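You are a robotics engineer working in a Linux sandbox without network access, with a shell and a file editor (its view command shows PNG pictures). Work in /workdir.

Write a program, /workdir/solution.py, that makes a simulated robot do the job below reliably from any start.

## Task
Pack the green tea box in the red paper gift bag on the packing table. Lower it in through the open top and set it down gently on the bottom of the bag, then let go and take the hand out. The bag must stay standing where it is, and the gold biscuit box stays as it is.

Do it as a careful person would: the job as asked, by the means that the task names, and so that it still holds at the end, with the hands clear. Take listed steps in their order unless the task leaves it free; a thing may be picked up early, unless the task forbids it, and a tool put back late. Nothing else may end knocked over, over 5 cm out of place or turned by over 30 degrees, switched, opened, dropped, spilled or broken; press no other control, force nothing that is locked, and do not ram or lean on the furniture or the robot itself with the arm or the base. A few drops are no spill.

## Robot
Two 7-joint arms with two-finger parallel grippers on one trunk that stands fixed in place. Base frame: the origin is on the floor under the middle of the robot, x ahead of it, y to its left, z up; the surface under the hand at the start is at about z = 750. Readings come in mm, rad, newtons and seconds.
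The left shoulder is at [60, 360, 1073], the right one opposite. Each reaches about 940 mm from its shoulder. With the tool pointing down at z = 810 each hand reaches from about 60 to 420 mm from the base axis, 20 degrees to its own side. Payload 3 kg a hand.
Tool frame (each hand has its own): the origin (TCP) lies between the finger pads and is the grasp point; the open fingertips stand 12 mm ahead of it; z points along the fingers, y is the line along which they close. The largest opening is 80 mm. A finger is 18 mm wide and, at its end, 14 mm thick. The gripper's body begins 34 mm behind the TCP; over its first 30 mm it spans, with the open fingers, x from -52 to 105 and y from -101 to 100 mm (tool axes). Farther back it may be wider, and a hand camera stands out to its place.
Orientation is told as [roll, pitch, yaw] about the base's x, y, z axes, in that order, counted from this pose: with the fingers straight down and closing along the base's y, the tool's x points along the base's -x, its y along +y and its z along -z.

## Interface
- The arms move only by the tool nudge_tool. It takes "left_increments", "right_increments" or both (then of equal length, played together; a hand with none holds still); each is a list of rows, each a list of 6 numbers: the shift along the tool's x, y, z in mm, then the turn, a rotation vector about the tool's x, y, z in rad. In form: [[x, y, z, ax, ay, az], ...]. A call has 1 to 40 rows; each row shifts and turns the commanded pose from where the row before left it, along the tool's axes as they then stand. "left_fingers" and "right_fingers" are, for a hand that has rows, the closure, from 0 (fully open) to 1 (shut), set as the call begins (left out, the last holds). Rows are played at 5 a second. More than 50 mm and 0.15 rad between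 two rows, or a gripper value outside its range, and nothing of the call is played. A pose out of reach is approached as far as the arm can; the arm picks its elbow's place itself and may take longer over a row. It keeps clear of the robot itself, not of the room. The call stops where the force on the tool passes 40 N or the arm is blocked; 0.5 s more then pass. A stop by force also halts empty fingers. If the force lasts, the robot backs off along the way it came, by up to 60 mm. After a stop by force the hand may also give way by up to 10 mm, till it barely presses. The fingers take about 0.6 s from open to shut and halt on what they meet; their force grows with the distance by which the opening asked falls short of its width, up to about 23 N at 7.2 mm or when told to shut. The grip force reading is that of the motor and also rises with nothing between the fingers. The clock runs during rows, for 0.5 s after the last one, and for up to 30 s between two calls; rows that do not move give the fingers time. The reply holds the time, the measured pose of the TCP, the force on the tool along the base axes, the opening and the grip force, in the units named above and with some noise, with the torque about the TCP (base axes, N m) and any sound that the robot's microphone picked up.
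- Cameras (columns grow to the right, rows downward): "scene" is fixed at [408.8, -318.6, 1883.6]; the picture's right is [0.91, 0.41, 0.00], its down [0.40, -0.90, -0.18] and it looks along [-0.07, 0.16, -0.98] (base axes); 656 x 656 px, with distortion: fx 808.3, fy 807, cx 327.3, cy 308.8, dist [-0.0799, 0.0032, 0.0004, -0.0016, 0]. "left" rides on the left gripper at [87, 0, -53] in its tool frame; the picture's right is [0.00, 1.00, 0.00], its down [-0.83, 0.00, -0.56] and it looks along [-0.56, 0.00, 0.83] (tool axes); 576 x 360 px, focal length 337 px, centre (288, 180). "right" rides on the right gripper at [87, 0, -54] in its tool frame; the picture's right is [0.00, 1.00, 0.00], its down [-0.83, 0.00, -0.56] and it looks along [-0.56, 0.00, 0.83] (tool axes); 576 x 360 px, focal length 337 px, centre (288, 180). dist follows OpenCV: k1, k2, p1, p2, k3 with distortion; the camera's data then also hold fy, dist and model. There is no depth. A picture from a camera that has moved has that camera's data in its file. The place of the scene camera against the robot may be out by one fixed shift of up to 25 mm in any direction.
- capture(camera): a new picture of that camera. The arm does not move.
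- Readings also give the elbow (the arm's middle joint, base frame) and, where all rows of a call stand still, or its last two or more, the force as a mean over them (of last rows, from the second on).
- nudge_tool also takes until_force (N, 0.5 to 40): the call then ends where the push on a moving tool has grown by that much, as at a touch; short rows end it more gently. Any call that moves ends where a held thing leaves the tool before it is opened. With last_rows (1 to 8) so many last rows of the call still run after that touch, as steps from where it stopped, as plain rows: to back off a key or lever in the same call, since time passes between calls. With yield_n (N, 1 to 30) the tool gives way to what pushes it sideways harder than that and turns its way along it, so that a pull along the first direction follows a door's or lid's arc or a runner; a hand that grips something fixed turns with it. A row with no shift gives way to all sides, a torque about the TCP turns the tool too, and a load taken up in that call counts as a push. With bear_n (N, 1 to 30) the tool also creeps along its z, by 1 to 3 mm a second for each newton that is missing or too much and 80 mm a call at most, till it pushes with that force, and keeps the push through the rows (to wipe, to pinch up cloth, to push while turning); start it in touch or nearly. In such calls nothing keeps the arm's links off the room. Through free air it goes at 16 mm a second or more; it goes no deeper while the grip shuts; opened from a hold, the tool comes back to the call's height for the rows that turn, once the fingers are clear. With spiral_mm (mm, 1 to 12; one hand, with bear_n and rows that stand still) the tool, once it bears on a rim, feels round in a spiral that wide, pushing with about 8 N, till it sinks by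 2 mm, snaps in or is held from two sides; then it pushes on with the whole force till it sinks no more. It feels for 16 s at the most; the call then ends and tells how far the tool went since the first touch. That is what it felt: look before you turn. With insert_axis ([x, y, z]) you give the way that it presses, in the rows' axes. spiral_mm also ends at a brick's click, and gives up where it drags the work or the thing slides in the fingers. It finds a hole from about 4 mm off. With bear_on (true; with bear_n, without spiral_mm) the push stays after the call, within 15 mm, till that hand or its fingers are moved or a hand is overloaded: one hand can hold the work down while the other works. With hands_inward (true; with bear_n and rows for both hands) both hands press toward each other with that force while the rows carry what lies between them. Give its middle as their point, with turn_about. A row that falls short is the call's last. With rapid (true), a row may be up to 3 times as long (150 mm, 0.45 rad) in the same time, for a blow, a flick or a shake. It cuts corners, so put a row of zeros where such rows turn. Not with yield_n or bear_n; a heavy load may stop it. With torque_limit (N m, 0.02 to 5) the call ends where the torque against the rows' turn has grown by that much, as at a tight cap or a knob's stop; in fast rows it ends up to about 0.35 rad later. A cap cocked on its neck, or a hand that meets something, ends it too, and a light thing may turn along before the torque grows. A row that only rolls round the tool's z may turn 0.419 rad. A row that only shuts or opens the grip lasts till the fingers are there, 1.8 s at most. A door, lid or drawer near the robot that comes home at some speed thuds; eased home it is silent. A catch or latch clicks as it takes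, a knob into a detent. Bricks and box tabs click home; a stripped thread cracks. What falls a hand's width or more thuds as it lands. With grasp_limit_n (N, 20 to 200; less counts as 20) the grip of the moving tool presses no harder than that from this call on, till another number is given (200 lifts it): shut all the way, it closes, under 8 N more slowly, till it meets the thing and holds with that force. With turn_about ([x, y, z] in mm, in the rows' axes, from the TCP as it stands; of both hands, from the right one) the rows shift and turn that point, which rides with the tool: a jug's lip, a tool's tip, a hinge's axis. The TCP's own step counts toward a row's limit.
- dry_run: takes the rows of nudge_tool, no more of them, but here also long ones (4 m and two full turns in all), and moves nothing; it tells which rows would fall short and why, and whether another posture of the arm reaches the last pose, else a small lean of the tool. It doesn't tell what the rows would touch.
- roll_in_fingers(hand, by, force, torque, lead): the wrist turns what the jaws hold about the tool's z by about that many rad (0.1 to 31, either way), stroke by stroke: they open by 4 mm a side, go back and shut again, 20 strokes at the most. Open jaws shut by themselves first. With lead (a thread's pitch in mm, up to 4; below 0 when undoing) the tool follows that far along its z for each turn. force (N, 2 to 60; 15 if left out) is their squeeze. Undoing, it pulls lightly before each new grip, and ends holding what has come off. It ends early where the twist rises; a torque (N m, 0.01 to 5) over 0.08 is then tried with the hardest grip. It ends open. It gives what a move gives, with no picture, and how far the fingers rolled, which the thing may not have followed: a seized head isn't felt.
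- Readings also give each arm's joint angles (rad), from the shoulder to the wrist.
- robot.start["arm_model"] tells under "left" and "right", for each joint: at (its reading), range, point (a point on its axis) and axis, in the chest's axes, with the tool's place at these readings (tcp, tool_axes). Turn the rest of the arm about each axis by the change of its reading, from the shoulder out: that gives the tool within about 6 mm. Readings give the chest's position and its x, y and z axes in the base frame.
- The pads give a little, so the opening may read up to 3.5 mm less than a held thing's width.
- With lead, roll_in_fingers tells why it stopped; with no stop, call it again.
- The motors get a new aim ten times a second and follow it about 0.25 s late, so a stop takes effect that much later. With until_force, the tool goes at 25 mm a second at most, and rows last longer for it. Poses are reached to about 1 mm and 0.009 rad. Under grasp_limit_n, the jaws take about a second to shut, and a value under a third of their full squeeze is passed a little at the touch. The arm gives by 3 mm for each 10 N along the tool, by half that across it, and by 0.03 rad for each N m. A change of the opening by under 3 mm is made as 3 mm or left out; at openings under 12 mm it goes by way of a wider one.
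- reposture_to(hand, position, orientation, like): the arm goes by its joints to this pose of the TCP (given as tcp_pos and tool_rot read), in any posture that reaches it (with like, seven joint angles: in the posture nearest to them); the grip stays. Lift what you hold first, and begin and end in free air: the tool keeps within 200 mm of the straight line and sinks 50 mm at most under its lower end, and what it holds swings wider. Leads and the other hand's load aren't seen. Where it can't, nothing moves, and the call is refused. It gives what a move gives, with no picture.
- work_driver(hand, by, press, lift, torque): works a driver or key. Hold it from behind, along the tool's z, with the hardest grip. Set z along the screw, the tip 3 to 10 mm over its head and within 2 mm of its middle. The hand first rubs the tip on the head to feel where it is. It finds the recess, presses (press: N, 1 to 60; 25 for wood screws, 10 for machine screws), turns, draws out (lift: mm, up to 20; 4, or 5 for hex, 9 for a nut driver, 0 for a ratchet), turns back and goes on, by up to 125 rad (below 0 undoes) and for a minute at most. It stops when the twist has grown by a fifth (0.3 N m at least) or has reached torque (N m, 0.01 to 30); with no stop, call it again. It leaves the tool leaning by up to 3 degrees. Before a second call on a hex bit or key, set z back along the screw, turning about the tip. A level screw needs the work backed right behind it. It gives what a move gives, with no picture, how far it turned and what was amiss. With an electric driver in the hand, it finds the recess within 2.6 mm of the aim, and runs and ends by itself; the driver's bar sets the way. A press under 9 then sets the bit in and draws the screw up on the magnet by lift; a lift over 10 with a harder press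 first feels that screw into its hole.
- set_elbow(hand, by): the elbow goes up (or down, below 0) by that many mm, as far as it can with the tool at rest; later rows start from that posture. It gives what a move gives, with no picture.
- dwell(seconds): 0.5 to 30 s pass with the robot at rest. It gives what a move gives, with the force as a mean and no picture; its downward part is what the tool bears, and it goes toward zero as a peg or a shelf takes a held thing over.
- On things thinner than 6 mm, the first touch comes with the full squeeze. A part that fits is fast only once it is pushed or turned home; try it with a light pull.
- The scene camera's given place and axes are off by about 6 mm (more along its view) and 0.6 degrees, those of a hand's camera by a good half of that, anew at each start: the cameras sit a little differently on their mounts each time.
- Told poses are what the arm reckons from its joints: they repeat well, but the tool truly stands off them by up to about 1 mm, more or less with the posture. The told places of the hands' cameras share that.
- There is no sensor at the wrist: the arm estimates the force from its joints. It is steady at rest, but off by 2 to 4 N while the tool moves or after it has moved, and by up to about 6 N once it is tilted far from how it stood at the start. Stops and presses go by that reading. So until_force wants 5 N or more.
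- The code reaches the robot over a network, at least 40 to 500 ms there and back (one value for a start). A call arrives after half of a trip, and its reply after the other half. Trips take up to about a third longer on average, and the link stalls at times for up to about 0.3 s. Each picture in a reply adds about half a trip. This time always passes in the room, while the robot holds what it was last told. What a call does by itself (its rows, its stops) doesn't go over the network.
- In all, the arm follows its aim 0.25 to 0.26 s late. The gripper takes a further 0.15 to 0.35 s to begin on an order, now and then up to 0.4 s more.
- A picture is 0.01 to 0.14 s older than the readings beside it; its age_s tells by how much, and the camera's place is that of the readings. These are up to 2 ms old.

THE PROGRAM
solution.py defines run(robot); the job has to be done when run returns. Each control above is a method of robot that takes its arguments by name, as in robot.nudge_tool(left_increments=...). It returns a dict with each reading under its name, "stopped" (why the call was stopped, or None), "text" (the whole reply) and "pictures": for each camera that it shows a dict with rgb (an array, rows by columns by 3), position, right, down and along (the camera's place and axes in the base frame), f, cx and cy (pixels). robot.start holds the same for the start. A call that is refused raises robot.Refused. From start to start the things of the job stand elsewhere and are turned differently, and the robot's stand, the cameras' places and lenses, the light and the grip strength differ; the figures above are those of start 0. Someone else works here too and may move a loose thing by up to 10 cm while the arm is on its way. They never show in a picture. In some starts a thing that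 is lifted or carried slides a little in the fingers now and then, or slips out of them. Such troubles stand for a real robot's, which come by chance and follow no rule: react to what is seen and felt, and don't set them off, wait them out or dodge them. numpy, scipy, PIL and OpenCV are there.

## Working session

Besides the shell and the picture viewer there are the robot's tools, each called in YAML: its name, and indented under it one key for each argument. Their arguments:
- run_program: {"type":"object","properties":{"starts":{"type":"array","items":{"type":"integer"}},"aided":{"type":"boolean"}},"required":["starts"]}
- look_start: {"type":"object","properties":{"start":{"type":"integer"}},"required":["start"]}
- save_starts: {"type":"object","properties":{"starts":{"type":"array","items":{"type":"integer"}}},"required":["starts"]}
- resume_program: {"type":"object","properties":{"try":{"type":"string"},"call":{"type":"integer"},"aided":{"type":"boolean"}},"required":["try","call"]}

Start 0 reads:
time: 0.0
left_tcp_pos: [330.2, -62.0, 1322.3]
left_tool_rot: [0.0, 0.002, 0.002]
left_wrist_force: [0.0, 0.0, 0.0]
left_torque: [0.0, 0.0, 0.0]
left_gripper_width: 79.9
left_grip_force: 0.1
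left_joint angles: [0.899, -0.122, 0.093, 1.559, 0.012, 1.705, 0.993]
left_elbow: [81.1, 321.2, 1397.1]
right_tcp_pos: [414.8, -495.6, 1337.4]
right_tool_rot: [0.0, 0.0, 0.0]
right_wrist_force: [0.0, 0.0, 0.0]
right_torque: [0.0, 0.0, 0.0]
right_gripper_width: 79.9
right_grip_force: 0.1
right_joint angles: [-0.223, -0.475, -0.096, 1.854, -0.045, 1.759, -0.316]
right_elbow: [-11.1, -352.0, 1392.1]
chest position: [-0.1, 0.1, 1073.0]
chest axes: [[1.0, 0.0, 0.0], [0.0, 1.0, 0.0], [0.0, 0.0, 1.0]]
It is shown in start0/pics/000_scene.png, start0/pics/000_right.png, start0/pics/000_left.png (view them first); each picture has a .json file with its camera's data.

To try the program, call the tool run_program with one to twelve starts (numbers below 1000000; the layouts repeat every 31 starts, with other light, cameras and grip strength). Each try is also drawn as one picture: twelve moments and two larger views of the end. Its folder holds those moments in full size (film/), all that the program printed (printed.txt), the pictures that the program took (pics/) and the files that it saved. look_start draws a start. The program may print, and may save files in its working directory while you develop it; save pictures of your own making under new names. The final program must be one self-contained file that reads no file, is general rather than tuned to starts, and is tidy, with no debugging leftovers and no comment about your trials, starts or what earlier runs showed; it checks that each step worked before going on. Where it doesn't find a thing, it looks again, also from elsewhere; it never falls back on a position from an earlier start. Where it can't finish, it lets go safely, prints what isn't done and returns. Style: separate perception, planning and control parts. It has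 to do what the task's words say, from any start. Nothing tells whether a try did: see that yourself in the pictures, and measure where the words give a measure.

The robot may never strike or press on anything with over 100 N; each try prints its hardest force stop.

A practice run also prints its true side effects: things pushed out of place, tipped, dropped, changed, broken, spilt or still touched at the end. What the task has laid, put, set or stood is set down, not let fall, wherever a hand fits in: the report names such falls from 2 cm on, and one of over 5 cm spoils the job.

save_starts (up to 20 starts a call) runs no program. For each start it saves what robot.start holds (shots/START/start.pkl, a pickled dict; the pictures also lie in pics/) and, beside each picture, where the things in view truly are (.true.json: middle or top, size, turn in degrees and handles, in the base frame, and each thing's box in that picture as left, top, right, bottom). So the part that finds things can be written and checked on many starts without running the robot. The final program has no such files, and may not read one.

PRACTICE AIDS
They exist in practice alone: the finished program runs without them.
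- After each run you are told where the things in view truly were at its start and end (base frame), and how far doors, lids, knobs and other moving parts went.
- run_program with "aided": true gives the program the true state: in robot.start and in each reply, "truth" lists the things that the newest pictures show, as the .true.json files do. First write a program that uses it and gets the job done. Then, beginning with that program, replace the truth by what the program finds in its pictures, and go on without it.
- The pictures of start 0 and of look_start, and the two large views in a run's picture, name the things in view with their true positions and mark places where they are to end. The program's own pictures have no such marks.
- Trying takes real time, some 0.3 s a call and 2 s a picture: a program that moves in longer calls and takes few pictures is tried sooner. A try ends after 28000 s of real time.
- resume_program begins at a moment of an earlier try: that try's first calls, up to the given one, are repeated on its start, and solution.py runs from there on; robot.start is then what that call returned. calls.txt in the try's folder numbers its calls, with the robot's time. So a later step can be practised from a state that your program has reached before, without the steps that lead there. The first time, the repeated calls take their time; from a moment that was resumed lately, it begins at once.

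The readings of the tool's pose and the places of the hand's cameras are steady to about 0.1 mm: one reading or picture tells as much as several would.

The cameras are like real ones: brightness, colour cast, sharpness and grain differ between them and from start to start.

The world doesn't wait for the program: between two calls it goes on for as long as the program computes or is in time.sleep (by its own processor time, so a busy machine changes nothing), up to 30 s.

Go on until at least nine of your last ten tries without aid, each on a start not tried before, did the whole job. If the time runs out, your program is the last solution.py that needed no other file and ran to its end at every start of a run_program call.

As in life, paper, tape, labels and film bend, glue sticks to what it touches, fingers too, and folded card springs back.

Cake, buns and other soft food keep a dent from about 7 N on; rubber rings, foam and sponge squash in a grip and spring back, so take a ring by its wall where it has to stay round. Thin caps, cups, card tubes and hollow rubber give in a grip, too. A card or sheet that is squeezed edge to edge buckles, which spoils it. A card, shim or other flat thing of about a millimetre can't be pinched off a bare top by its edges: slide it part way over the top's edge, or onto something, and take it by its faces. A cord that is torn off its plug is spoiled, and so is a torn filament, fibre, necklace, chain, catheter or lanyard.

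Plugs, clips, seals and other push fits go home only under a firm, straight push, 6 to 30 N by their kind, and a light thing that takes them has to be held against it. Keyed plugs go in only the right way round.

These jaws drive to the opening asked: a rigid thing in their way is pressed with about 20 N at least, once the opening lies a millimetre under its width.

```bash
cd /workdir; ls -laR . | head -50; for f in start0/pics/*.json; do echo $f; cat $f; echo; done; nproc; python3 -V; pip list 2>/dev/null
```

```text
.:
total 16
drwxr-xr-x  4 agent agent 4096 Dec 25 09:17 .
drwxr-xr-x 22 root  root  4096 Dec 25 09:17 ..
drwxr-xr-x  2 agent agent 4096 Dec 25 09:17 pics
drwxr-xr-x  3 agent agent 4096 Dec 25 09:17 start0

./pics:
total 8
drwxr-xr-x 2 agent agent 4096 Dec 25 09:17 .
drwxr-xr-x 4 agent agent 4096 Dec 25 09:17 ..

./start0:
total 12
drwxr-xr-x 3 agent agent 4096 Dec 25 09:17 .
drwxr-xr-x 4 agent agent 4096 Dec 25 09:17 ..
drwxr-xr-x 2 agent agent 4096 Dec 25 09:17 pics

./start0/pics:
total 984
drwxr-xr-x 2 agent agent   4096 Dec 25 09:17 .
drwxr-xr-x 3 agent agent   4096 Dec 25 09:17 ..
-rw-r--r-- 1 agent agent    192 Jan  1  1970 000_left.json
-rw-r--r-- 1 agent agent 231376 Jan  1  1970 000_left.png
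-rw-r--r-- 1 agent agent    192 Jan  1  1970 000_right.json
-rw-r--r-- 1 agent agent 227261 Jan  1  1970 000_right.png
-rw-r--r-- 1 agent agent    275 Jan  1  1970 000_scene.json
-rw-r--r-- 1 agent agent 523656 Jan  1  1970 000_scene.png
start0/pics/000_left.json
{"position": [244.2, -62.4, 1377.1], "right": [-0.0015, 1.0, 0.0004], "down": [0.8273, 0.0009, 0.5617], "along": [0.5617, 0.0012, -0.8273], "f": 336.9, "cx": 288.0, "cy": 180.0, "age_s": 0.05}
start0/pics/000_right.json
{"position": [328.8, -495.0, 1391.5], "right": [0.0006, 1.0, -0.0007], "down": [0.8268, -0.0, 0.5625], "along": [0.5625, -0.001, -0.8268], "f": 336.9, "cx": 288.0, "cy": 180.0, "age_s": 0.027}
start0/pics/000_scene.json
{"position": [408.8, -318.6, 1883.6], "right": [0.9129, 0.4081, 0.0], "down": [0.4015, -0.8981, -0.1797], "along": [-0.0733, 0.1641, -0.9837], "f": 808.3, "cx": 327.3, "cy": 308.8, "fy": 807.0, "dist": [-0.0799, 0.0032, 0.0004, -0.0016, 0], "model": "radial", "age_s": 0.052}
2
Python 3.13.15
```

View /workdir/start0/pics/000_scene.png

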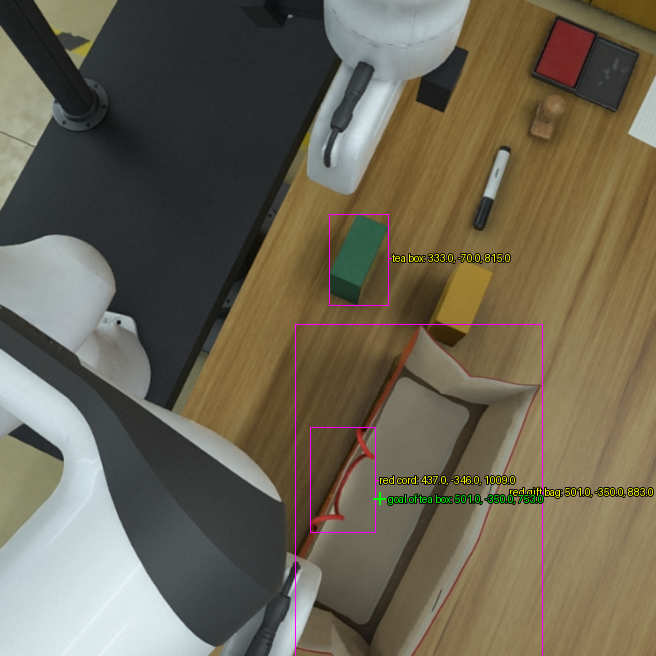

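View /workdir/start0/pics/000_right.png

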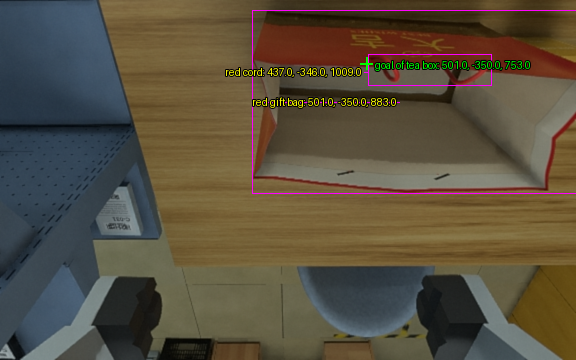

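View /workdir/start0/pics/000_left.png

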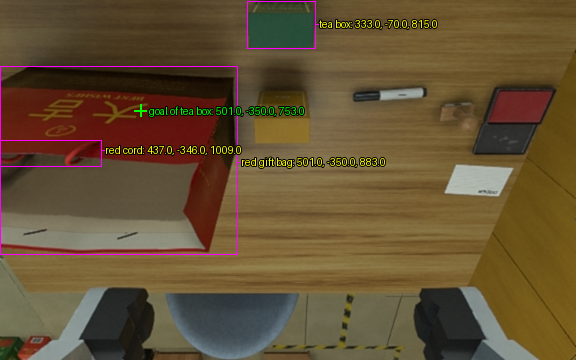

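save_starts:
  starts: [0,1,2,3,4,5,6,7,8,9,10,11,12,13,14,15,16,17,18,19]

```text
shots/0: start.pkl, pics/000_scene.true.json, pics/000_right.true.json, pics/000_left.true.json
shots/1: start.pkl, pics/000_scene.true.json, pics/000_right.true.json, pics/000_left.true.json
shots/2: start.pkl, pics/000_scene.true.json, pics/000_right.true.json, pics/000_left.true.json
shots/3: start.pkl, pics/000_scene.true.json, pics/000_right.true.json, pics/000_left.true.json
shots/4: start.pkl, pics/000_scene.true.json, pics/000_right.true.json, pics/000_left.true.json
shots/5: start.pkl, pics/000_scene.true.json, pics/000_right.true.json, pics/000_left.true.json
shots/6: start.pkl, pics/000_scene.true.json, pics/000_right.true.json, pics/000_left.true.json
shots/7: start.pkl, pics/000_scene.true.json, pics/000_right.true.json, pics/000_left.true.json
shots/8: start.pkl, pics/000_scene.true.json, pics/000_right.true.json, pics/000_left.true.json
shots/9: start.pkl, pics/000_scene.true.json, pics/000_right.true.json, pics/000_left.true.json
shots/10: start.pkl, pics/000_scene.true.json, pics/000_right.true.json, pics/000_left.true.json
shots/11: start.pkl, pics/000_scene.true.json, pics/000_right.true.json, pics/000_left.true.json
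shots/12: start.pkl, pics/000_scene.true.json, pics/000_right.true.json, pics/000_left.true.json
shots/13: start.pkl, pics/000_scene.true.json, pics/000_right.true.json, pics/000_left.true.json
shots/14: start.pkl, pics/000_scene.true.json, pics/000_right.true.json, pics/000_left.true.json
shots/15: start.pkl, pics/000_scene.true.json, pics/000_right.true.json, pics/000_left.true.json
shots/16: start.pkl, pics/000_scene.true.json, pics/000_right.true.json, pics/000_left.true.json
shots/17: start.pkl, pics/000_scene.true.json, pics/000_right.true.json, pics/000_left.true.json
shots/18: start.pkl, pics/000_scene.true.json, pics/000_right.true.json, pics/000_left.true.json
shots/19: start.pkl, pics/000_scene.true.json, pics/000_right.true.json, pics/000_left.true.json
```

```bash
cd /workdir; python3 -c "
import numpy, scipy, PIL, cv2
print(numpy.__version__, scipy.__version__, PIL.__version__, cv2.__version__)
import importlib
for m in ['matplotlib','skimage','sklearn','torch']:
    try:
        importlib.import_module(m); print(m,'ok')
    except Exception as e: print(m,'no')
"; free -g
```

```text
2.3.5 1.16.1 12.3.0 4.12.0
matplotlib no
skimage no
sklearn no
torch no
               total        used        free      shared  buff/cache   available
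Mem:               3           0           3           0           0           3
Swap:              0           0           0
```

```bash
cd /workdir; cat shots/0/pics/*.true.json; ls shots/0/pics; python3 -c "
import pickle, pprint
d=pickle.load(open('shots/0/start.pkl','rb'))
for k,v in d.items():
    if k=='pictures':
        for c,p in v.items(): print(c,{a:(b if a!='rgb' else b.shape) for a,b in p.items()})
    else: print(k, v)
"
```

```text
{"time_s": 0.0, "things": [{"name": "tea box", "centre": [333.0, -70.0, 815.0], "size": [90.0, 45.0, 130.0], "yaw": -90.0, "tilt": 0, "foot_top_z": [750.0, 880.0], "box": [247, 1, 315, 48]}, {"name": "red gift bag", "centre": [501.0, -350.0, 883.0], "corners": [[580.0, -174.0, 750.0], [440.0, -166.0, 750.0], [420.0, -526.0, 750.0], [560.0, -534.0, 750.0]], "top_z": 1051.0, "box": [0, 66, 237, 254]}, {"name": "red cord", "centre": [437.0, -346.0, 1009.0], "corners": [[432.0, -286.0, 1015.0], [427.0, -289.0, 1031.0], [421.0, -402.0, 1031.0], [426.0, -406.0, 1015.0]], "top_z": 1053.0, "box": [0, 140, 101, 166]}]}{"time_s": 0.0, "things": [{"name": "tea box", "centre": [333.0, -70.0, 815.0], "size": [90.0, 45.0, 130.0], "yaw": -90.0, "tilt": 0, "foot_top_z": [750.0, 880.0]}, {"name": "red gift bag", "centre": [501.0, -350.0, 883.0], "corners": [[580.0, -174.0, 750.0], [440.0, -166.0, 750.0], [420.0, -526.0, 750.0], [560.0, -534.0, 750.0]], "top_z": 1051.0, "box": [252, 10, 576, 193]}, {"name": "red cord", "centre": [437.0, -346.0, 1009.0], "corners": [[432.0, -286.0, 1015.0], [427.0, -289.0, 1031.0], [421.0, -402.0, 1031.0], [426.0, -406.0, 1015.0]], "top_z": 1053.0, "box": [368, 54, 491, 85]}]}{"time_s": 0.0, "things": [{"name": "tea box", "centre": [333.0, -70.0, 815.0], "size": [90.0, 45.0, 130.0], "yaw": -90.0, "tilt": 0, "foot_top_z":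 [750.0, 880.0], "box": [329, 214, 388, 305]}, {"name": "red gift bag", "centre": [501.0, -350.0, 883.0], "corners": [[580.0, -174.0, 750.0], [440.0, -166.0, 750.0], [420.0, -526.0, 750.0], [560.0, -534.0, 750.0]], "top_z": 1051.0, "box": [295, 324, 542, 662]}, {"name": "red cord", "centre": [437.0, -346.0, 1009.0], "corners": [[432.0, -286.0, 1015.0], [427.0, -289.0, 1031.0], [421.0, -402.0, 1031.0], [426.0, -406.0, 1015.0]], "top_z": 1053.0, "box": [310, 427, 375, 532]}]}000_left.json
000_left.png
000_left.true.json
000_right.json
000_right.png
000_right.true.json
000_scene.json
000_scene.png
000_scene.true.json
stopped None
text time: 0.0
left_tcp_pos: [330.2, -62.0, 1322.3]
left_tool_rot: [0.0, 0.002, 0.002]
left_wrist_force: [0.0, 0.0, 0.0]
left_torque: [0.0, 0.0, 0.0]
left_gripper_width: 79.9
left_grip_force: 0.1
left_joint angles: [0.899, -0.122, 0.093, 1.559, 0.012, 1.705, 0.993]
left_elbow: [81.1, 321.2, 1397.1]
right_tcp_pos: [414.8, -495.6, 1337.4]
right_tool_rot: [0.0, 0.0, 0.0]
right_wrist_force: [0.0, 0.0, 0.0]
right_torque: [0.0, 0.0, 0.0]
right_gripper_width: 79.9
right_grip_force: 0.1
right_joint angles: [-0.223, -0.475, -0.096, 1.854, -0.045, 1.759, -0.316]
right_elbow: [-11.1, -352.0, 1392.1]
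chest position: [-0.1, 0.1, 1073.0]
chest axes: [[1.0, 0.0, 0.0], [0.0, 1.0, 0.0], [0.0, 0.0, 1.0]]
time 0.0
left_tcp_pos [330.2, -62.0, 1322.3]
left_tool_rot [0.0, 0.002, 0.002]
left_wrist_force [0.0, 0.0, 0.0]
left_torque [0.0, 0.0, 0.0]
left_gripper_width 79.9
left_grip_force 0.1
left_joint angles [0.899, -0.122, 0.093, 1.559, 0.012, 1.705, 0.993]
left_elbow [81.1, 321.2, 1397.1]
right_tcp_pos [414.8, -495.6, 1337.4]
right_tool_rot [0.0, 0.0, 0.0]
right_wrist_force [0.0, 0.0, 0.0]
right_torque [0.0, 0.0, 0.0]
right_gripper_width 79.9
right_grip_force 0.1
right_joint angles [-0.223, -0.475, -0.096, 1.854, -0.045, 1.759, -0.316]
right_elbow [-11.1, -352.0, 1392.1]
chest position [-0.1, 0.1, 1073.0]
chest axes [[1.0, 0.0, 0.0], [0.0, 1.0, 0.0], [0.0, 0.0, 1.0]]
scene {'position': array([ 408.8, -318.6, 1883.6]), 'right': array([0.9129, 0.4081, 0.    ]), 'down': array([ 0.4015, -0.8981, -0.1797]), 'along': array([-0.0733,  0.1641, -0.9837]), 'f': 808.3, 'cx': 327.3, 'cy': 308.8, 'fy': 807.0, 'dist': array([-0.0799,  0.0032,  0.0004, -0.0016,  0.    ]), 'model': 'radial', 'age_s': 0.052, 'rgb': (656, 656, 3)}
right {'position': array([ 328.8, -495. , 1391.5]), 'right': array([ 6.e-04,  1.e+00, -7.e-04]), 'down': array([ 0.8268, -0.    ,  0.5625]), 'along': array([ 0.5625, -0.001 , -0.8268]), 'f': 336.9, 'cx': 288.0, 'cy': 180.0, 'age_s': 0.027, 'rgb': (360, 576, 3)}
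left {'position': array([ 244.2,  -62.4, 1377.1]), 'right': array([-1.5e-03,  1.0e+00,  4.0e-04]), 'down': array([0.8273, 0.0009, 0.5617]), 'along': array([ 0.5617,  0.0012, -0.8273]), 'f': 336.9, 'cx': 288.0, 'cy': 180.0, 'age_s': 0.05, 'rgb': (360, 576, 3)}
arm_model {'left': {'at': [0.8985, -0.12165, 0.0925, 1.5584, 0.01222, 1.70554, 0.99327], 'range': [[-2.86234, 2.86234], [-1.72788, 1.72788], [-2.86234, 2.86234], [0.10472, 3.03687], [-2.86234, 2.86234], [-0.57596, 3.12414], [-3.64774, 2.07694]], 'point': [[60.0, 360.0, 0.0], [60.0, 360.0, 0.0], [36.1, 390.0, 313.7], [80.9, 321.5, 323.6], [282.4, 11.6, 456.5], [282.4, 11.6, 456.5], [330.4, -62.0, 349.4]], 'axis': [[0.0, 0.0, -1.0], [0.7824, 0.6228, 0.0], [0.0756, -0.095, -0.9926], [0.8362, 0.5483, 0.0112], [-0.5422, 0.8296, -0.1331], [0.8371, 0.547, -0.0009], [0.0014, -0.0006, 1.0]], 'slides': [False, False, False, False, False, False, False], 'tcp': [330.2, -62.0, 249.4], 'tool_axes': [[-1.0, -0.0013, 0.0014], [-0.0013, 1.0, 0.0006], [-0.0014, 0.0006, -1.0]]}, 'right': {'at': [-0.22358, -0.47438, -0.09564, 1.85424, -0.04468, 1.75999, -0.3166], 'range': [[-2.86234, 2.86234], [-1.72788, 1.72788], [-2.86234, 2.86234], [0.10472, 3.03687], [-2.86234, 2.86234], [-0.57596, 3.12414], [-3.64774, 2.07694]], 'point': [[60.0, -360.0, 0.0], [60.0, -360.0, 0.0], [-80.7, -328.0, 281.1], [-11.2, -351.9, 318.6], [331.3, -468.1, 471.6], [331.3, -468.1, 471.6], [414.9, -495.6, 364.6]], 'axis': [[0.0, 0.0, 1.0], [0.2218, 0.9751, 0.0], [-0.4454, 0.1013, 0.8896], [0.3036, 0.9518, 0.0436], [0.9333, -0.3062, 0.1876], [0.3118, 0.9501, -0.0003], [-0.0005, -0.0001, -1.0]], 'slides': [False, False, False, False, False, False, False], 'tcp': [414.8, -495.6, 264.6], 'tool_axes': [[-1.0, 0.0006, 0.0005], [0.0006, 1.0, -0.0001], [-0.0005, -0.0001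, -1.0]]}}
```

```bash
cd /workdir; mkdir -p dev; cat > dev/mont.py <<'E'
import sys, cv2, numpy as np
def mont(files, out, cols, scale=1.0, labels=None):
    ims=[]
    for i,f in enumerate(files):
        im=cv2.imread(f) if isinstance(f,str) else f
        im=cv2.resize(im,None,fx=scale,fy=scale,interpolation=cv2.INTER_AREA if scale<1 else cv2.INTER_CUBIC)
        if labels: cv2.putText(im,str(labels[i]),(4,18),0,0.6,(0,255,255),2)
        ims.append(im)
    h=max(i.shape[0] for i in ims); w=max(i.shape[1] for i in ims)
    rows=(len(ims)+cols-1)//cols
    M=np.zeros((rows*h,cols*w,3),np.uint8)
    for i,im in enumerate(ims):
        r,c=divmod(i,cols); M[r*h:r*h+im.shape[0],c*w:c*w+im.shape[1]]=im
    cv2.imwrite(out,M)
E
python3 -c "
import sys; sys.path.insert(0,'dev')
from mont import *
mont([f'shots/{i}/pics/000_scene.png' for i in range(20)],'dev/m_scene.png',5,0.55,list(range(20)))
mont([f'shots/{i}/pics/000_left.png' for i in range(20)],'dev/m_left.png',4,0.75,list(range(20)))
mont([f'shots/{i}/pics/000_right.png' for i in range(20)],'dev/m_right.png',4,0.75,list(range(20)))
"
```

```text
(no output)
```

View /workdir/dev/m_scene.png

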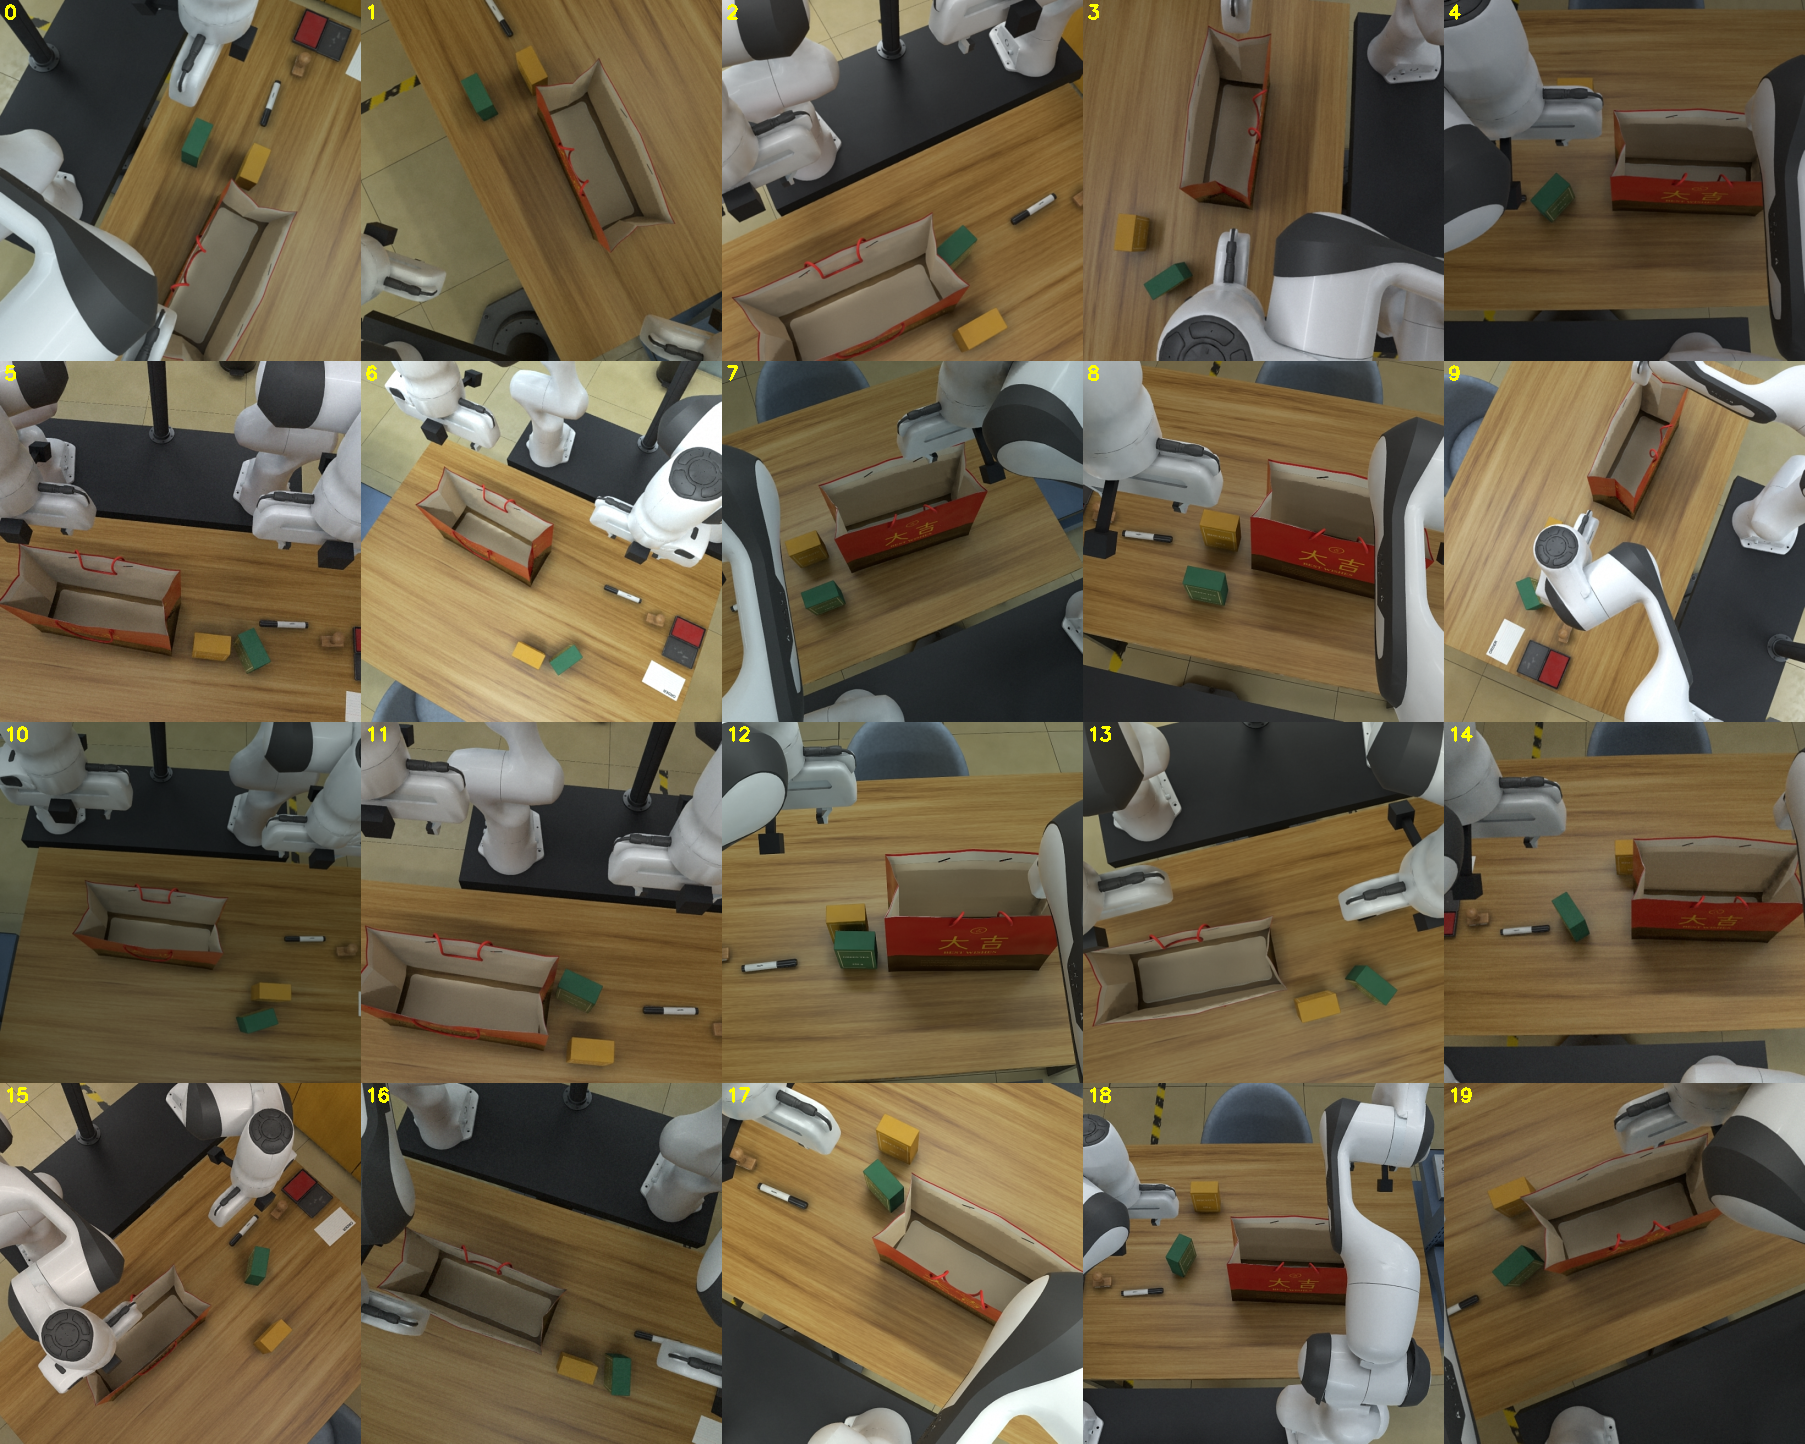

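```bash
cd /workdir; cat > dev/tr.py <<'E'
import json,sys,pickle,numpy as np,glob,os
for i in sorted(int(os.path.basename(p)) for p in glob.glob('shots/*')):
    T={}
    for c in ['scene','left','right']:
        for t in json.load(open(f'shots/{i}/pics/000_{c}.true.json'))['things']: T[t['name']]=t
    d=pickle.load(open(f'shots/{i}/start.pkl','rb'))
    s=f'{i:2d} '
    t=T.get('tea box')
    if t: s+=f"tea {t['centre']} {t['size']} yaw {t['yaw']} "
    b=T.get('red gift bag')
    if b:
        c=np.array(b['corners']); e1=c[1]-c[0]; e2=c[2]-c[1]
        s+=f"bag {b['centre']} {np.linalg.norm(e1):.0f}x{np.linalg.norm(e2):.0f} yaw {np.degrees(np.arctan2(e2[1],e2[0])):.0f} top {b['top_z']} "
    s+=str([k for k in T if k not in('tea box','red gift bag','red cord')])
    s+=f" L {d['left_tcp_pos']} R {d['right_tcp_pos']} chest {d['chest position']} sh {d['arm_model']['left']['point'][0]}"
    print(s)
E
python3 dev/tr.py
```

```text
 0 tea [333.0, -70.0, 815.0] [90.0, 45.0, 130.0] yaw -90.0 bag [501.0, -350.0, 883.0] 140x361 yaw -93 top 1051.0 [] L [330.2, -62.0, 1322.3] R [414.8, -495.6, 1337.4] chest [-0.1, 0.1, 1073.0] sh [60.0, 360.0, 0.0]
 1 tea [813.0, 361.0, 815.0] [90.0, 45.0, 130.0] yaw -135.0 bag [743.0, 35.0, 883.0] 140x359 yaw -138 top 1051.0 [] L [465.9, 321.3, 1278.2] R [498.2, -154.9, 1294.0] chest [-0.0, 0.1, 1073.0] sh [60.0, 360.0, 0.0]
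 2 tea [479.0, -167.0, 815.0] [90.0, 45.0, 130.0] yaw -75.0 bag [501.0, -400.0, 883.0] 140x361 yaw -93 top 1051.0 [] L [329.4, -66.3, 1328.6] R [379.4, -453.1, 1283.5] chest [-0.1, 0.1, 1072.9] sh [60.0, 360.0, 0.0]
 3 tea [629.0, 339.0, 815.0] [90.0, 45.0, 130.0] yaw -142.0 bag [501.0, -50.0, 883.0] 140x361 yaw -93 top 1051.0 [] L [436.0, 319.9, 1320.0] R [461.4, -151.1, 1336.7] chest [0.0, -0.1, 1072.9] sh [60.0, 360.0, 0.0]
 4 tea [454.0, -18.0, 815.0] [90.0, 45.0, 130.0] yaw -41.0 bag [501.0, -350.0, 883.0] 140x361 yaw -93 top 1051.0 [] L [406.6, -58.0, 1344.7] R [427.9, -442.6, 1309.9] chest [-0.1, 0.0, 1072.9] sh [60.0, 360.0, 0.0]
 5 tea [559.0, 332.0, 815.0] [90.0, 45.0, 130.0] yaw 30.0 bag [501.0, -50.0, 883.0] 140x361 yaw -93 top 1051.0 [] L [482.1, 342.0, 1341.6] R [478.0, -79.5, 1302.0] chest [-0.0, 0.1, 1073.1] sh [60.0, 360.0, 0.0]
 6 tea [746.0, 35.0, 815.0] [90.0, 45.0, 130.0] yaw 151.0 bag [501.0, -350.0, 883.0] 140x361 yaw -93 top 1051.0 [] L [484.2, 30.0, 1282.5] R [460.2, -378.2, 1348.5] chest [0.1, -0.2, 1072.7] sh [60.0, 360.0, 0.0]
 7 tea [378.0, 330.0, 815.0] [90.0, 45.0, 130.0] yaw -90.0 bag [501.0, 50.0, 883.0] 139x361 yaw -93 top 1051.0 [] L [402.7, 378.4, 1341.6] R [410.5, -11.3, 1323.3] chest [-0.0, 0.0, 1073.1] sh [60.0, 360.0, 0.0]
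 8 tea [397.0, -20.0, 815.0] [90.0, 45.0, 130.0] yaw -90.0 bag [551.0, -300.0, 883.0] 140x361 yaw -93 top 1051.0 [] L [335.3, -14.1, 1370.8] R [436.8, -396.9, 1283.4] chest [-0.0, -0.2, 1073.2] sh [60.0, 360.0, 0.0]
 9 tea [638.0, 140.0, 815.0] [90.0, 45.0, 130.0] yaw -45.0 bag [501.0, -400.0, 883.0] 140x361 yaw -93 top 1051.0 [] L [484.4, 27.0, 1279.4] R [501.7, -470.7, 1322.6] chest [0.1, 0.1, 1073.1] sh [60.0, 360.0, 0.0]
10 tea [731.0, 359.0, 815.0] [90.0, 45.0, 130.0] yaw 110.0 bag [501.0, 50.0, 883.0] 140x361 yaw -93 top 1051.0 [] L [416.8, 365.5, 1278.7] R [405.5, -63.8, 1364.9] chest [-0.0, -0.0, 1073.2] sh [60.0, 360.0, 0.0]
11 tea [453.0, -154.0, 815.0] [90.0, 45.0, 130.0] yaw -110.0 bag [501.0, -400.0, 883.0] 140x361 yaw -93 top 1051.0 [] L [404.6, -68.2, 1293.3] R [361.1, -449.5, 1333.1] chest [0.1, 0.0, 1072.9] sh [60.0, 360.0, 0.0]
12 tea [470.0, -90.0, 815.0] [90.0, 45.0, 130.0] yaw -94.0 bag [501.0, -350.0, 883.0] 140x361 yaw -93 top 1051.0 [] L [483.9, -35.9, 1306.3] R [339.8, -445.2, 1287.6] chest [-0.0, -0.1, 1073.1] sh [60.0, 360.0, 0.0]
13 tea [634.0, 85.0, 815.0] [90.0, 45.0, 130.0] yaw -143.0 bag [501.0, -300.0, 883.0] 140x361 yaw -93 top 1051.0 [] L [481.7, 58.3, 1302.7] R [411.3, -335.4, 1336.4] chest [0.0, -0.1, 1073.1] sh [60.0, 360.0, 0.0]
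14 tea [480.0, -5.0, 815.0] [90.0, 45.0, 130.0] yaw -148.0 bag [501.0, -350.0, 883.0] 140x361 yaw -93 top 1051.0 [] L [410.6, 17.8, 1368.4] R [454.8, -465.9, 1290.4] chest [0.0, -0.2, 1073.0] sh [60.0, 360.0, 0.0]
15 tea [582.0, 55.0, 815.0] [90.0, 45.0, 130.0] yaw 124.0 bag [501.0, -350.0, 883.0] 140x361 yaw -93 top 1051.0 [] L [485.0, 4.8, 1291.4] R [506.5, -421.3, 1299.4] chest [0.1, 0.0, 1072.9] sh [60.0, 360.0, 0.0]
16 tea [584.0, 335.0, 815.0] [90.0, 45.0, 130.0] yaw -165.0 bag [501.0, -50.0, 883.0] 140x361 yaw -93 top 1051.0 [] L [506.5, 365.6, 1314.7] R [567.0, -134.5, 1300.1] chest [-0.1, -0.1, 1073.1] sh [60.0, 360.0, 0.0]
17 tea [589.0, -96.0, 815.0] [90.0, 45.0, 130.0] yaw -111.0 bag [501.0, -350.0, 883.0] 140x361 yaw -93 top 1051.0 [] L [485.3, -9.6, 1299.3] R [426.6, -492.8, 1356.0] chest [-0.2, -0.1, 1072.8] sh [60.0, 360.0, 0.0]
18 tea [567.0, 50.0, 815.0] [90.0, 45.0, 130.0] yaw 155.0 bag [501.0, -300.0, 883.0] 140x361 yaw -93 top 1051.0 [] L [406.1, 58.3, 1360.8] R [538.8, -439.5, 1352.9] chest [0.1, -0.2, 1073.2] sh [60.0, 360.0, 0.0]
19 tea [493.0, 326.0, 815.0] [90.0, 45.0, 130.0] yaw 110.0 bag [501.0, 50.0, 883.0] 139x361 yaw -93 top 1051.0 [] L [523.0, 384.2, 1285.1] R [513.7, -43.2, 1296.1] chest [-0.1, -0.2, 1072.9] sh [60.0, 360.0, 0.0]
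```

View /workdir/dev/m_left.png

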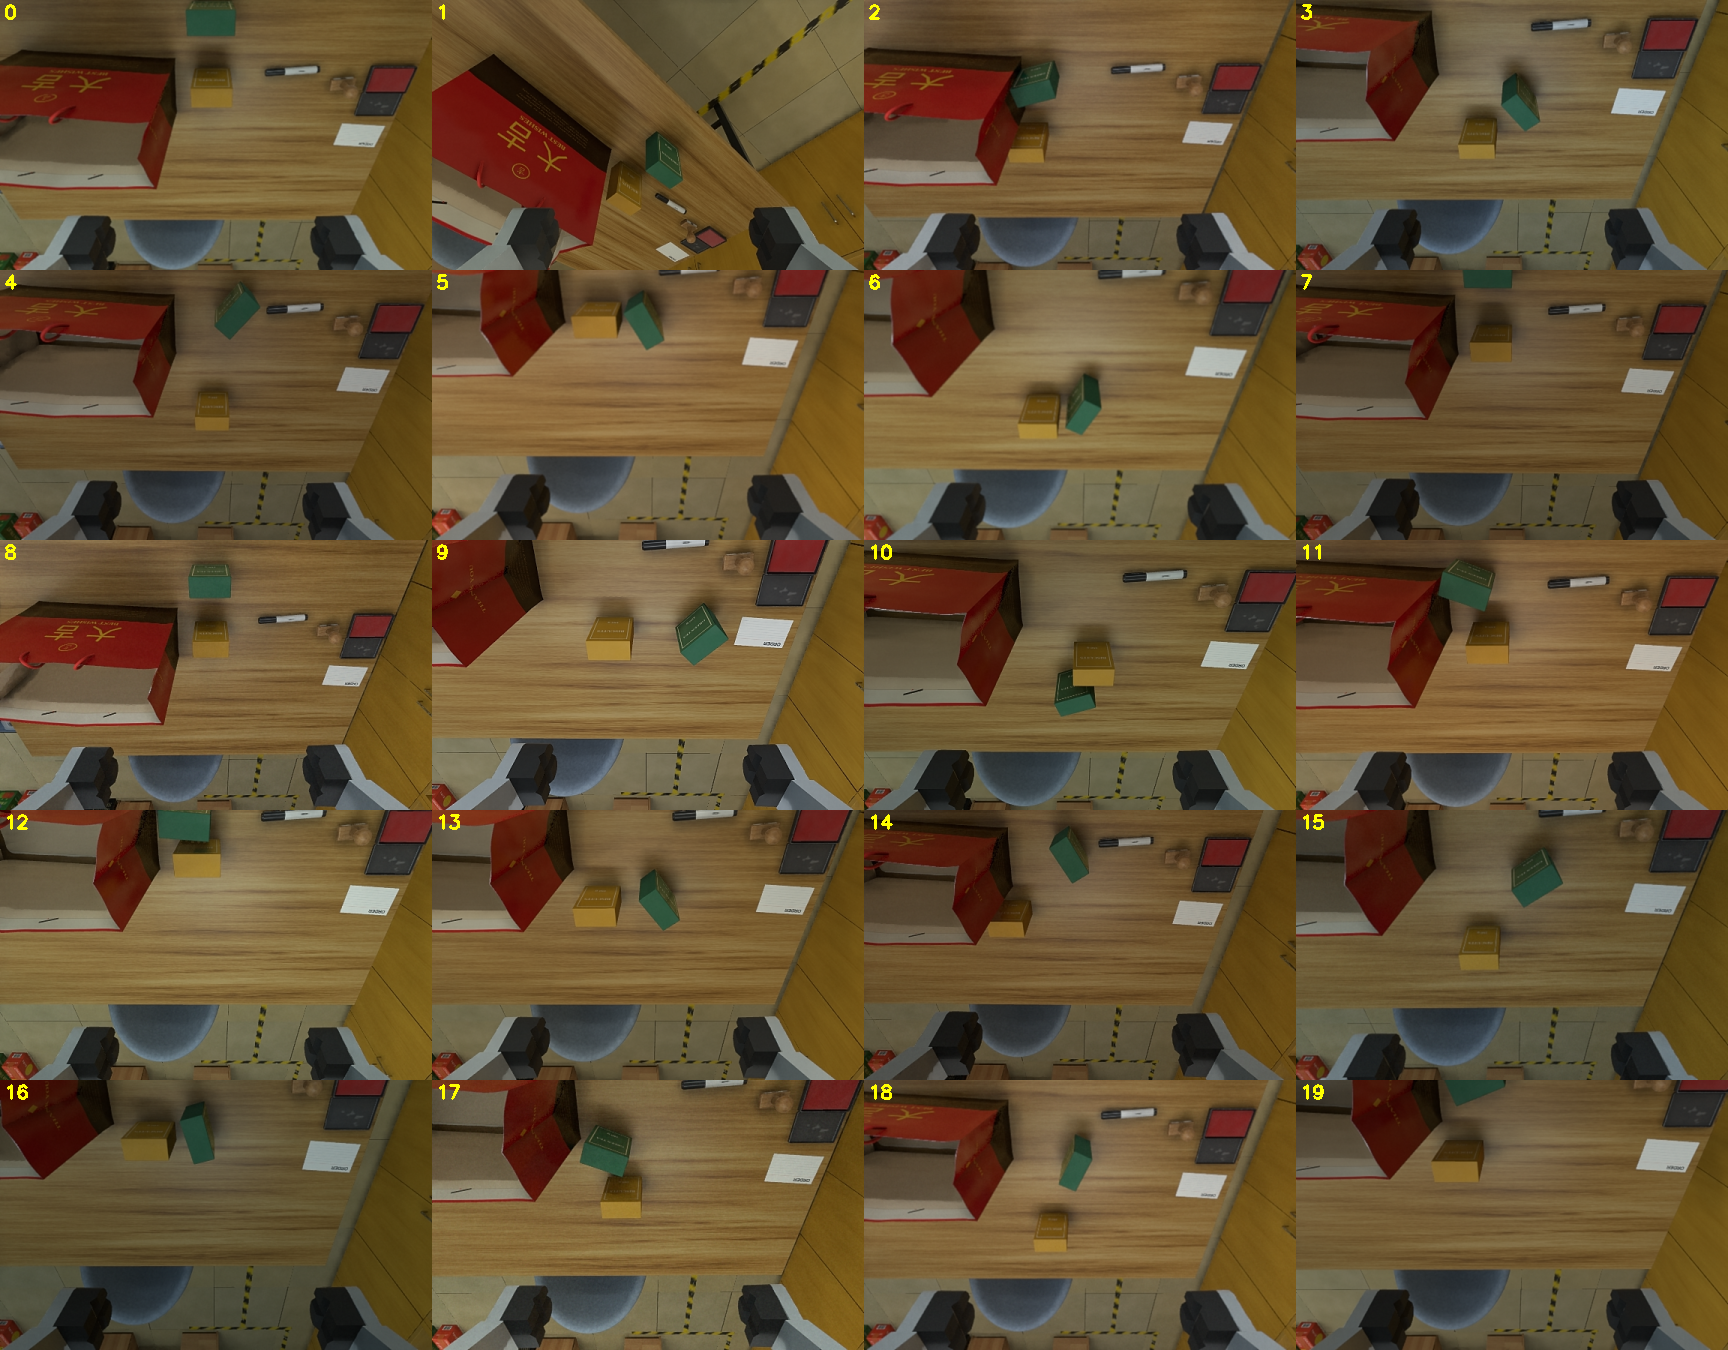

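View /workdir/dev/m_right.png

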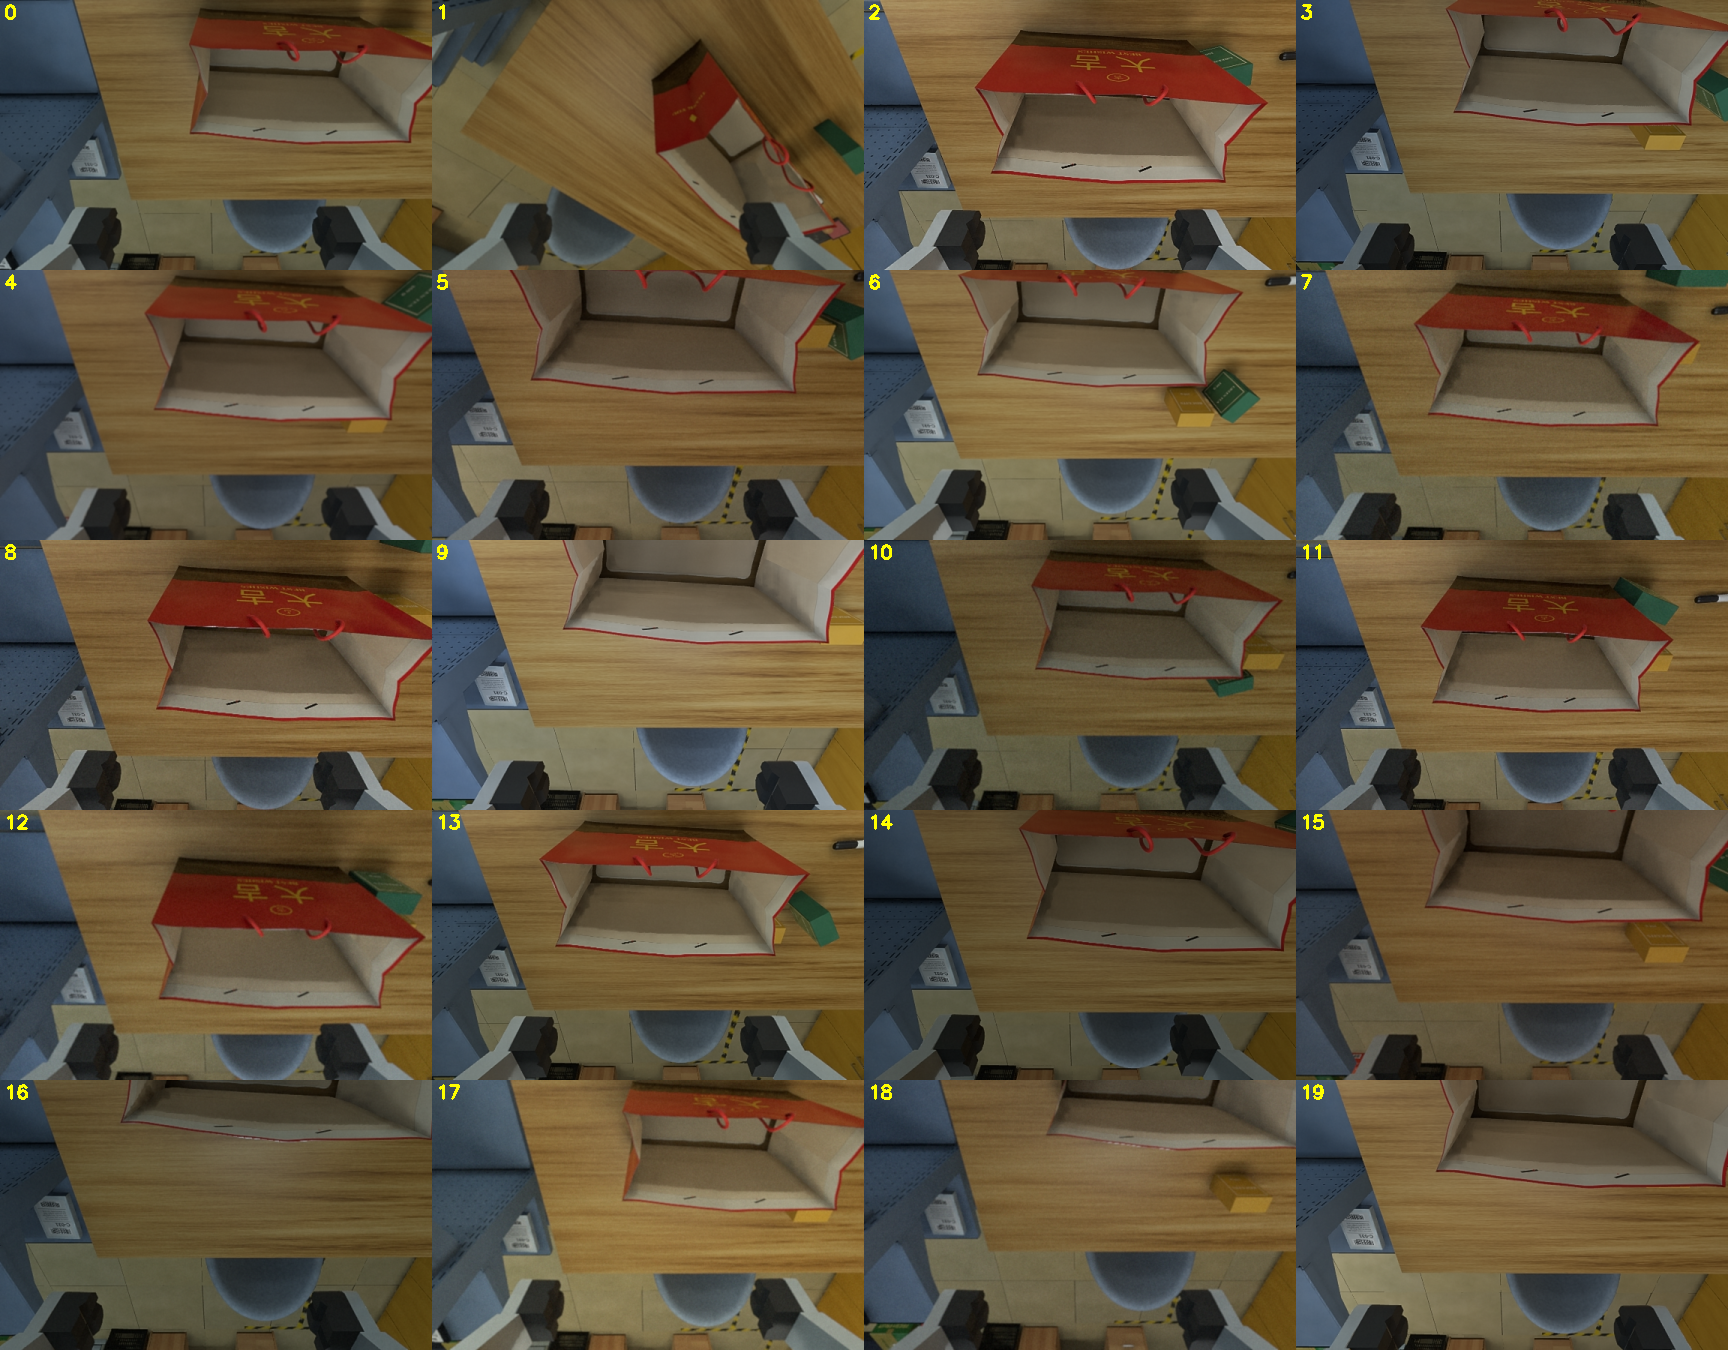

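save_starts:
  starts: [20,21,22,23,24,25,26,27,28,29,30,31,32,33,34,35,36,37,38,39]

```text
shots/20: start.pkl, pics/000_scene.true.json, pics/000_right.true.json, pics/000_left.true.json
shots/21: start.pkl, pics/000_scene.true.json, pics/000_right.true.json, pics/000_left.true.json
shots/22: start.pkl, pics/000_scene.true.json, pics/000_right.true.json, pics/000_left.true.json
shots/23: start.pkl, pics/000_scene.true.json, pics/000_right.true.json, pics/000_left.true.json
shots/24: start.pkl, pics/000_scene.true.json, pics/000_right.true.json, pics/000_left.true.json
shots/25: start.pkl, pics/000_scene.true.json, pics/000_right.true.json, pics/000_left.true.json
shots/26: start.pkl, pics/000_scene.true.json, pics/000_right.true.json, pics/000_left.true.json
shots/27: start.pkl, pics/000_scene.true.json, pics/000_right.true.json, pics/000_left.true.json
shots/28: start.pkl, pics/000_scene.true.json, pics/000_right.true.json, pics/000_left.true.json
shots/29: start.pkl, pics/000_scene.true.json, pics/000_right.true.json, pics/000_left.true.json
shots/30: start.pkl, pics/000_scene.true.json, pics/000_right.true.json, pics/000_left.true.json
shots/31: start.pkl, pics/000_scene.true.json, pics/000_right.true.json, pics/000_left.true.json
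shots/32: start.pkl, pics/000_scene.true.json, pics/000_right.true.json, pics/000_left.true.json
shots/33: start.pkl, pics/000_scene.true.json, pics/000_right.true.json, pics/000_left.true.json
shots/34: start.pkl, pics/000_scene.true.json, pics/000_right.true.json, pics/000_left.true.json
shots/35: start.pkl, pics/000_scene.true.json, pics/000_right.true.json, pics/000_left.true.json
shots/36: start.pkl, pics/000_scene.true.json, pics/000_right.true.json, pics/000_left.true.json
shots/37: start.pkl, pics/000_scene.true.json, pics/000_right.true.json, pics/000_left.true.json
shots/38: start.pkl, pics/000_scene.true.json, pics/000_right.true.json, pics/000_left.true.json
shots/39: start.pkl, pics/000_scene.true.json, pics/000_right.true.json, pics/000_left.true.json
```

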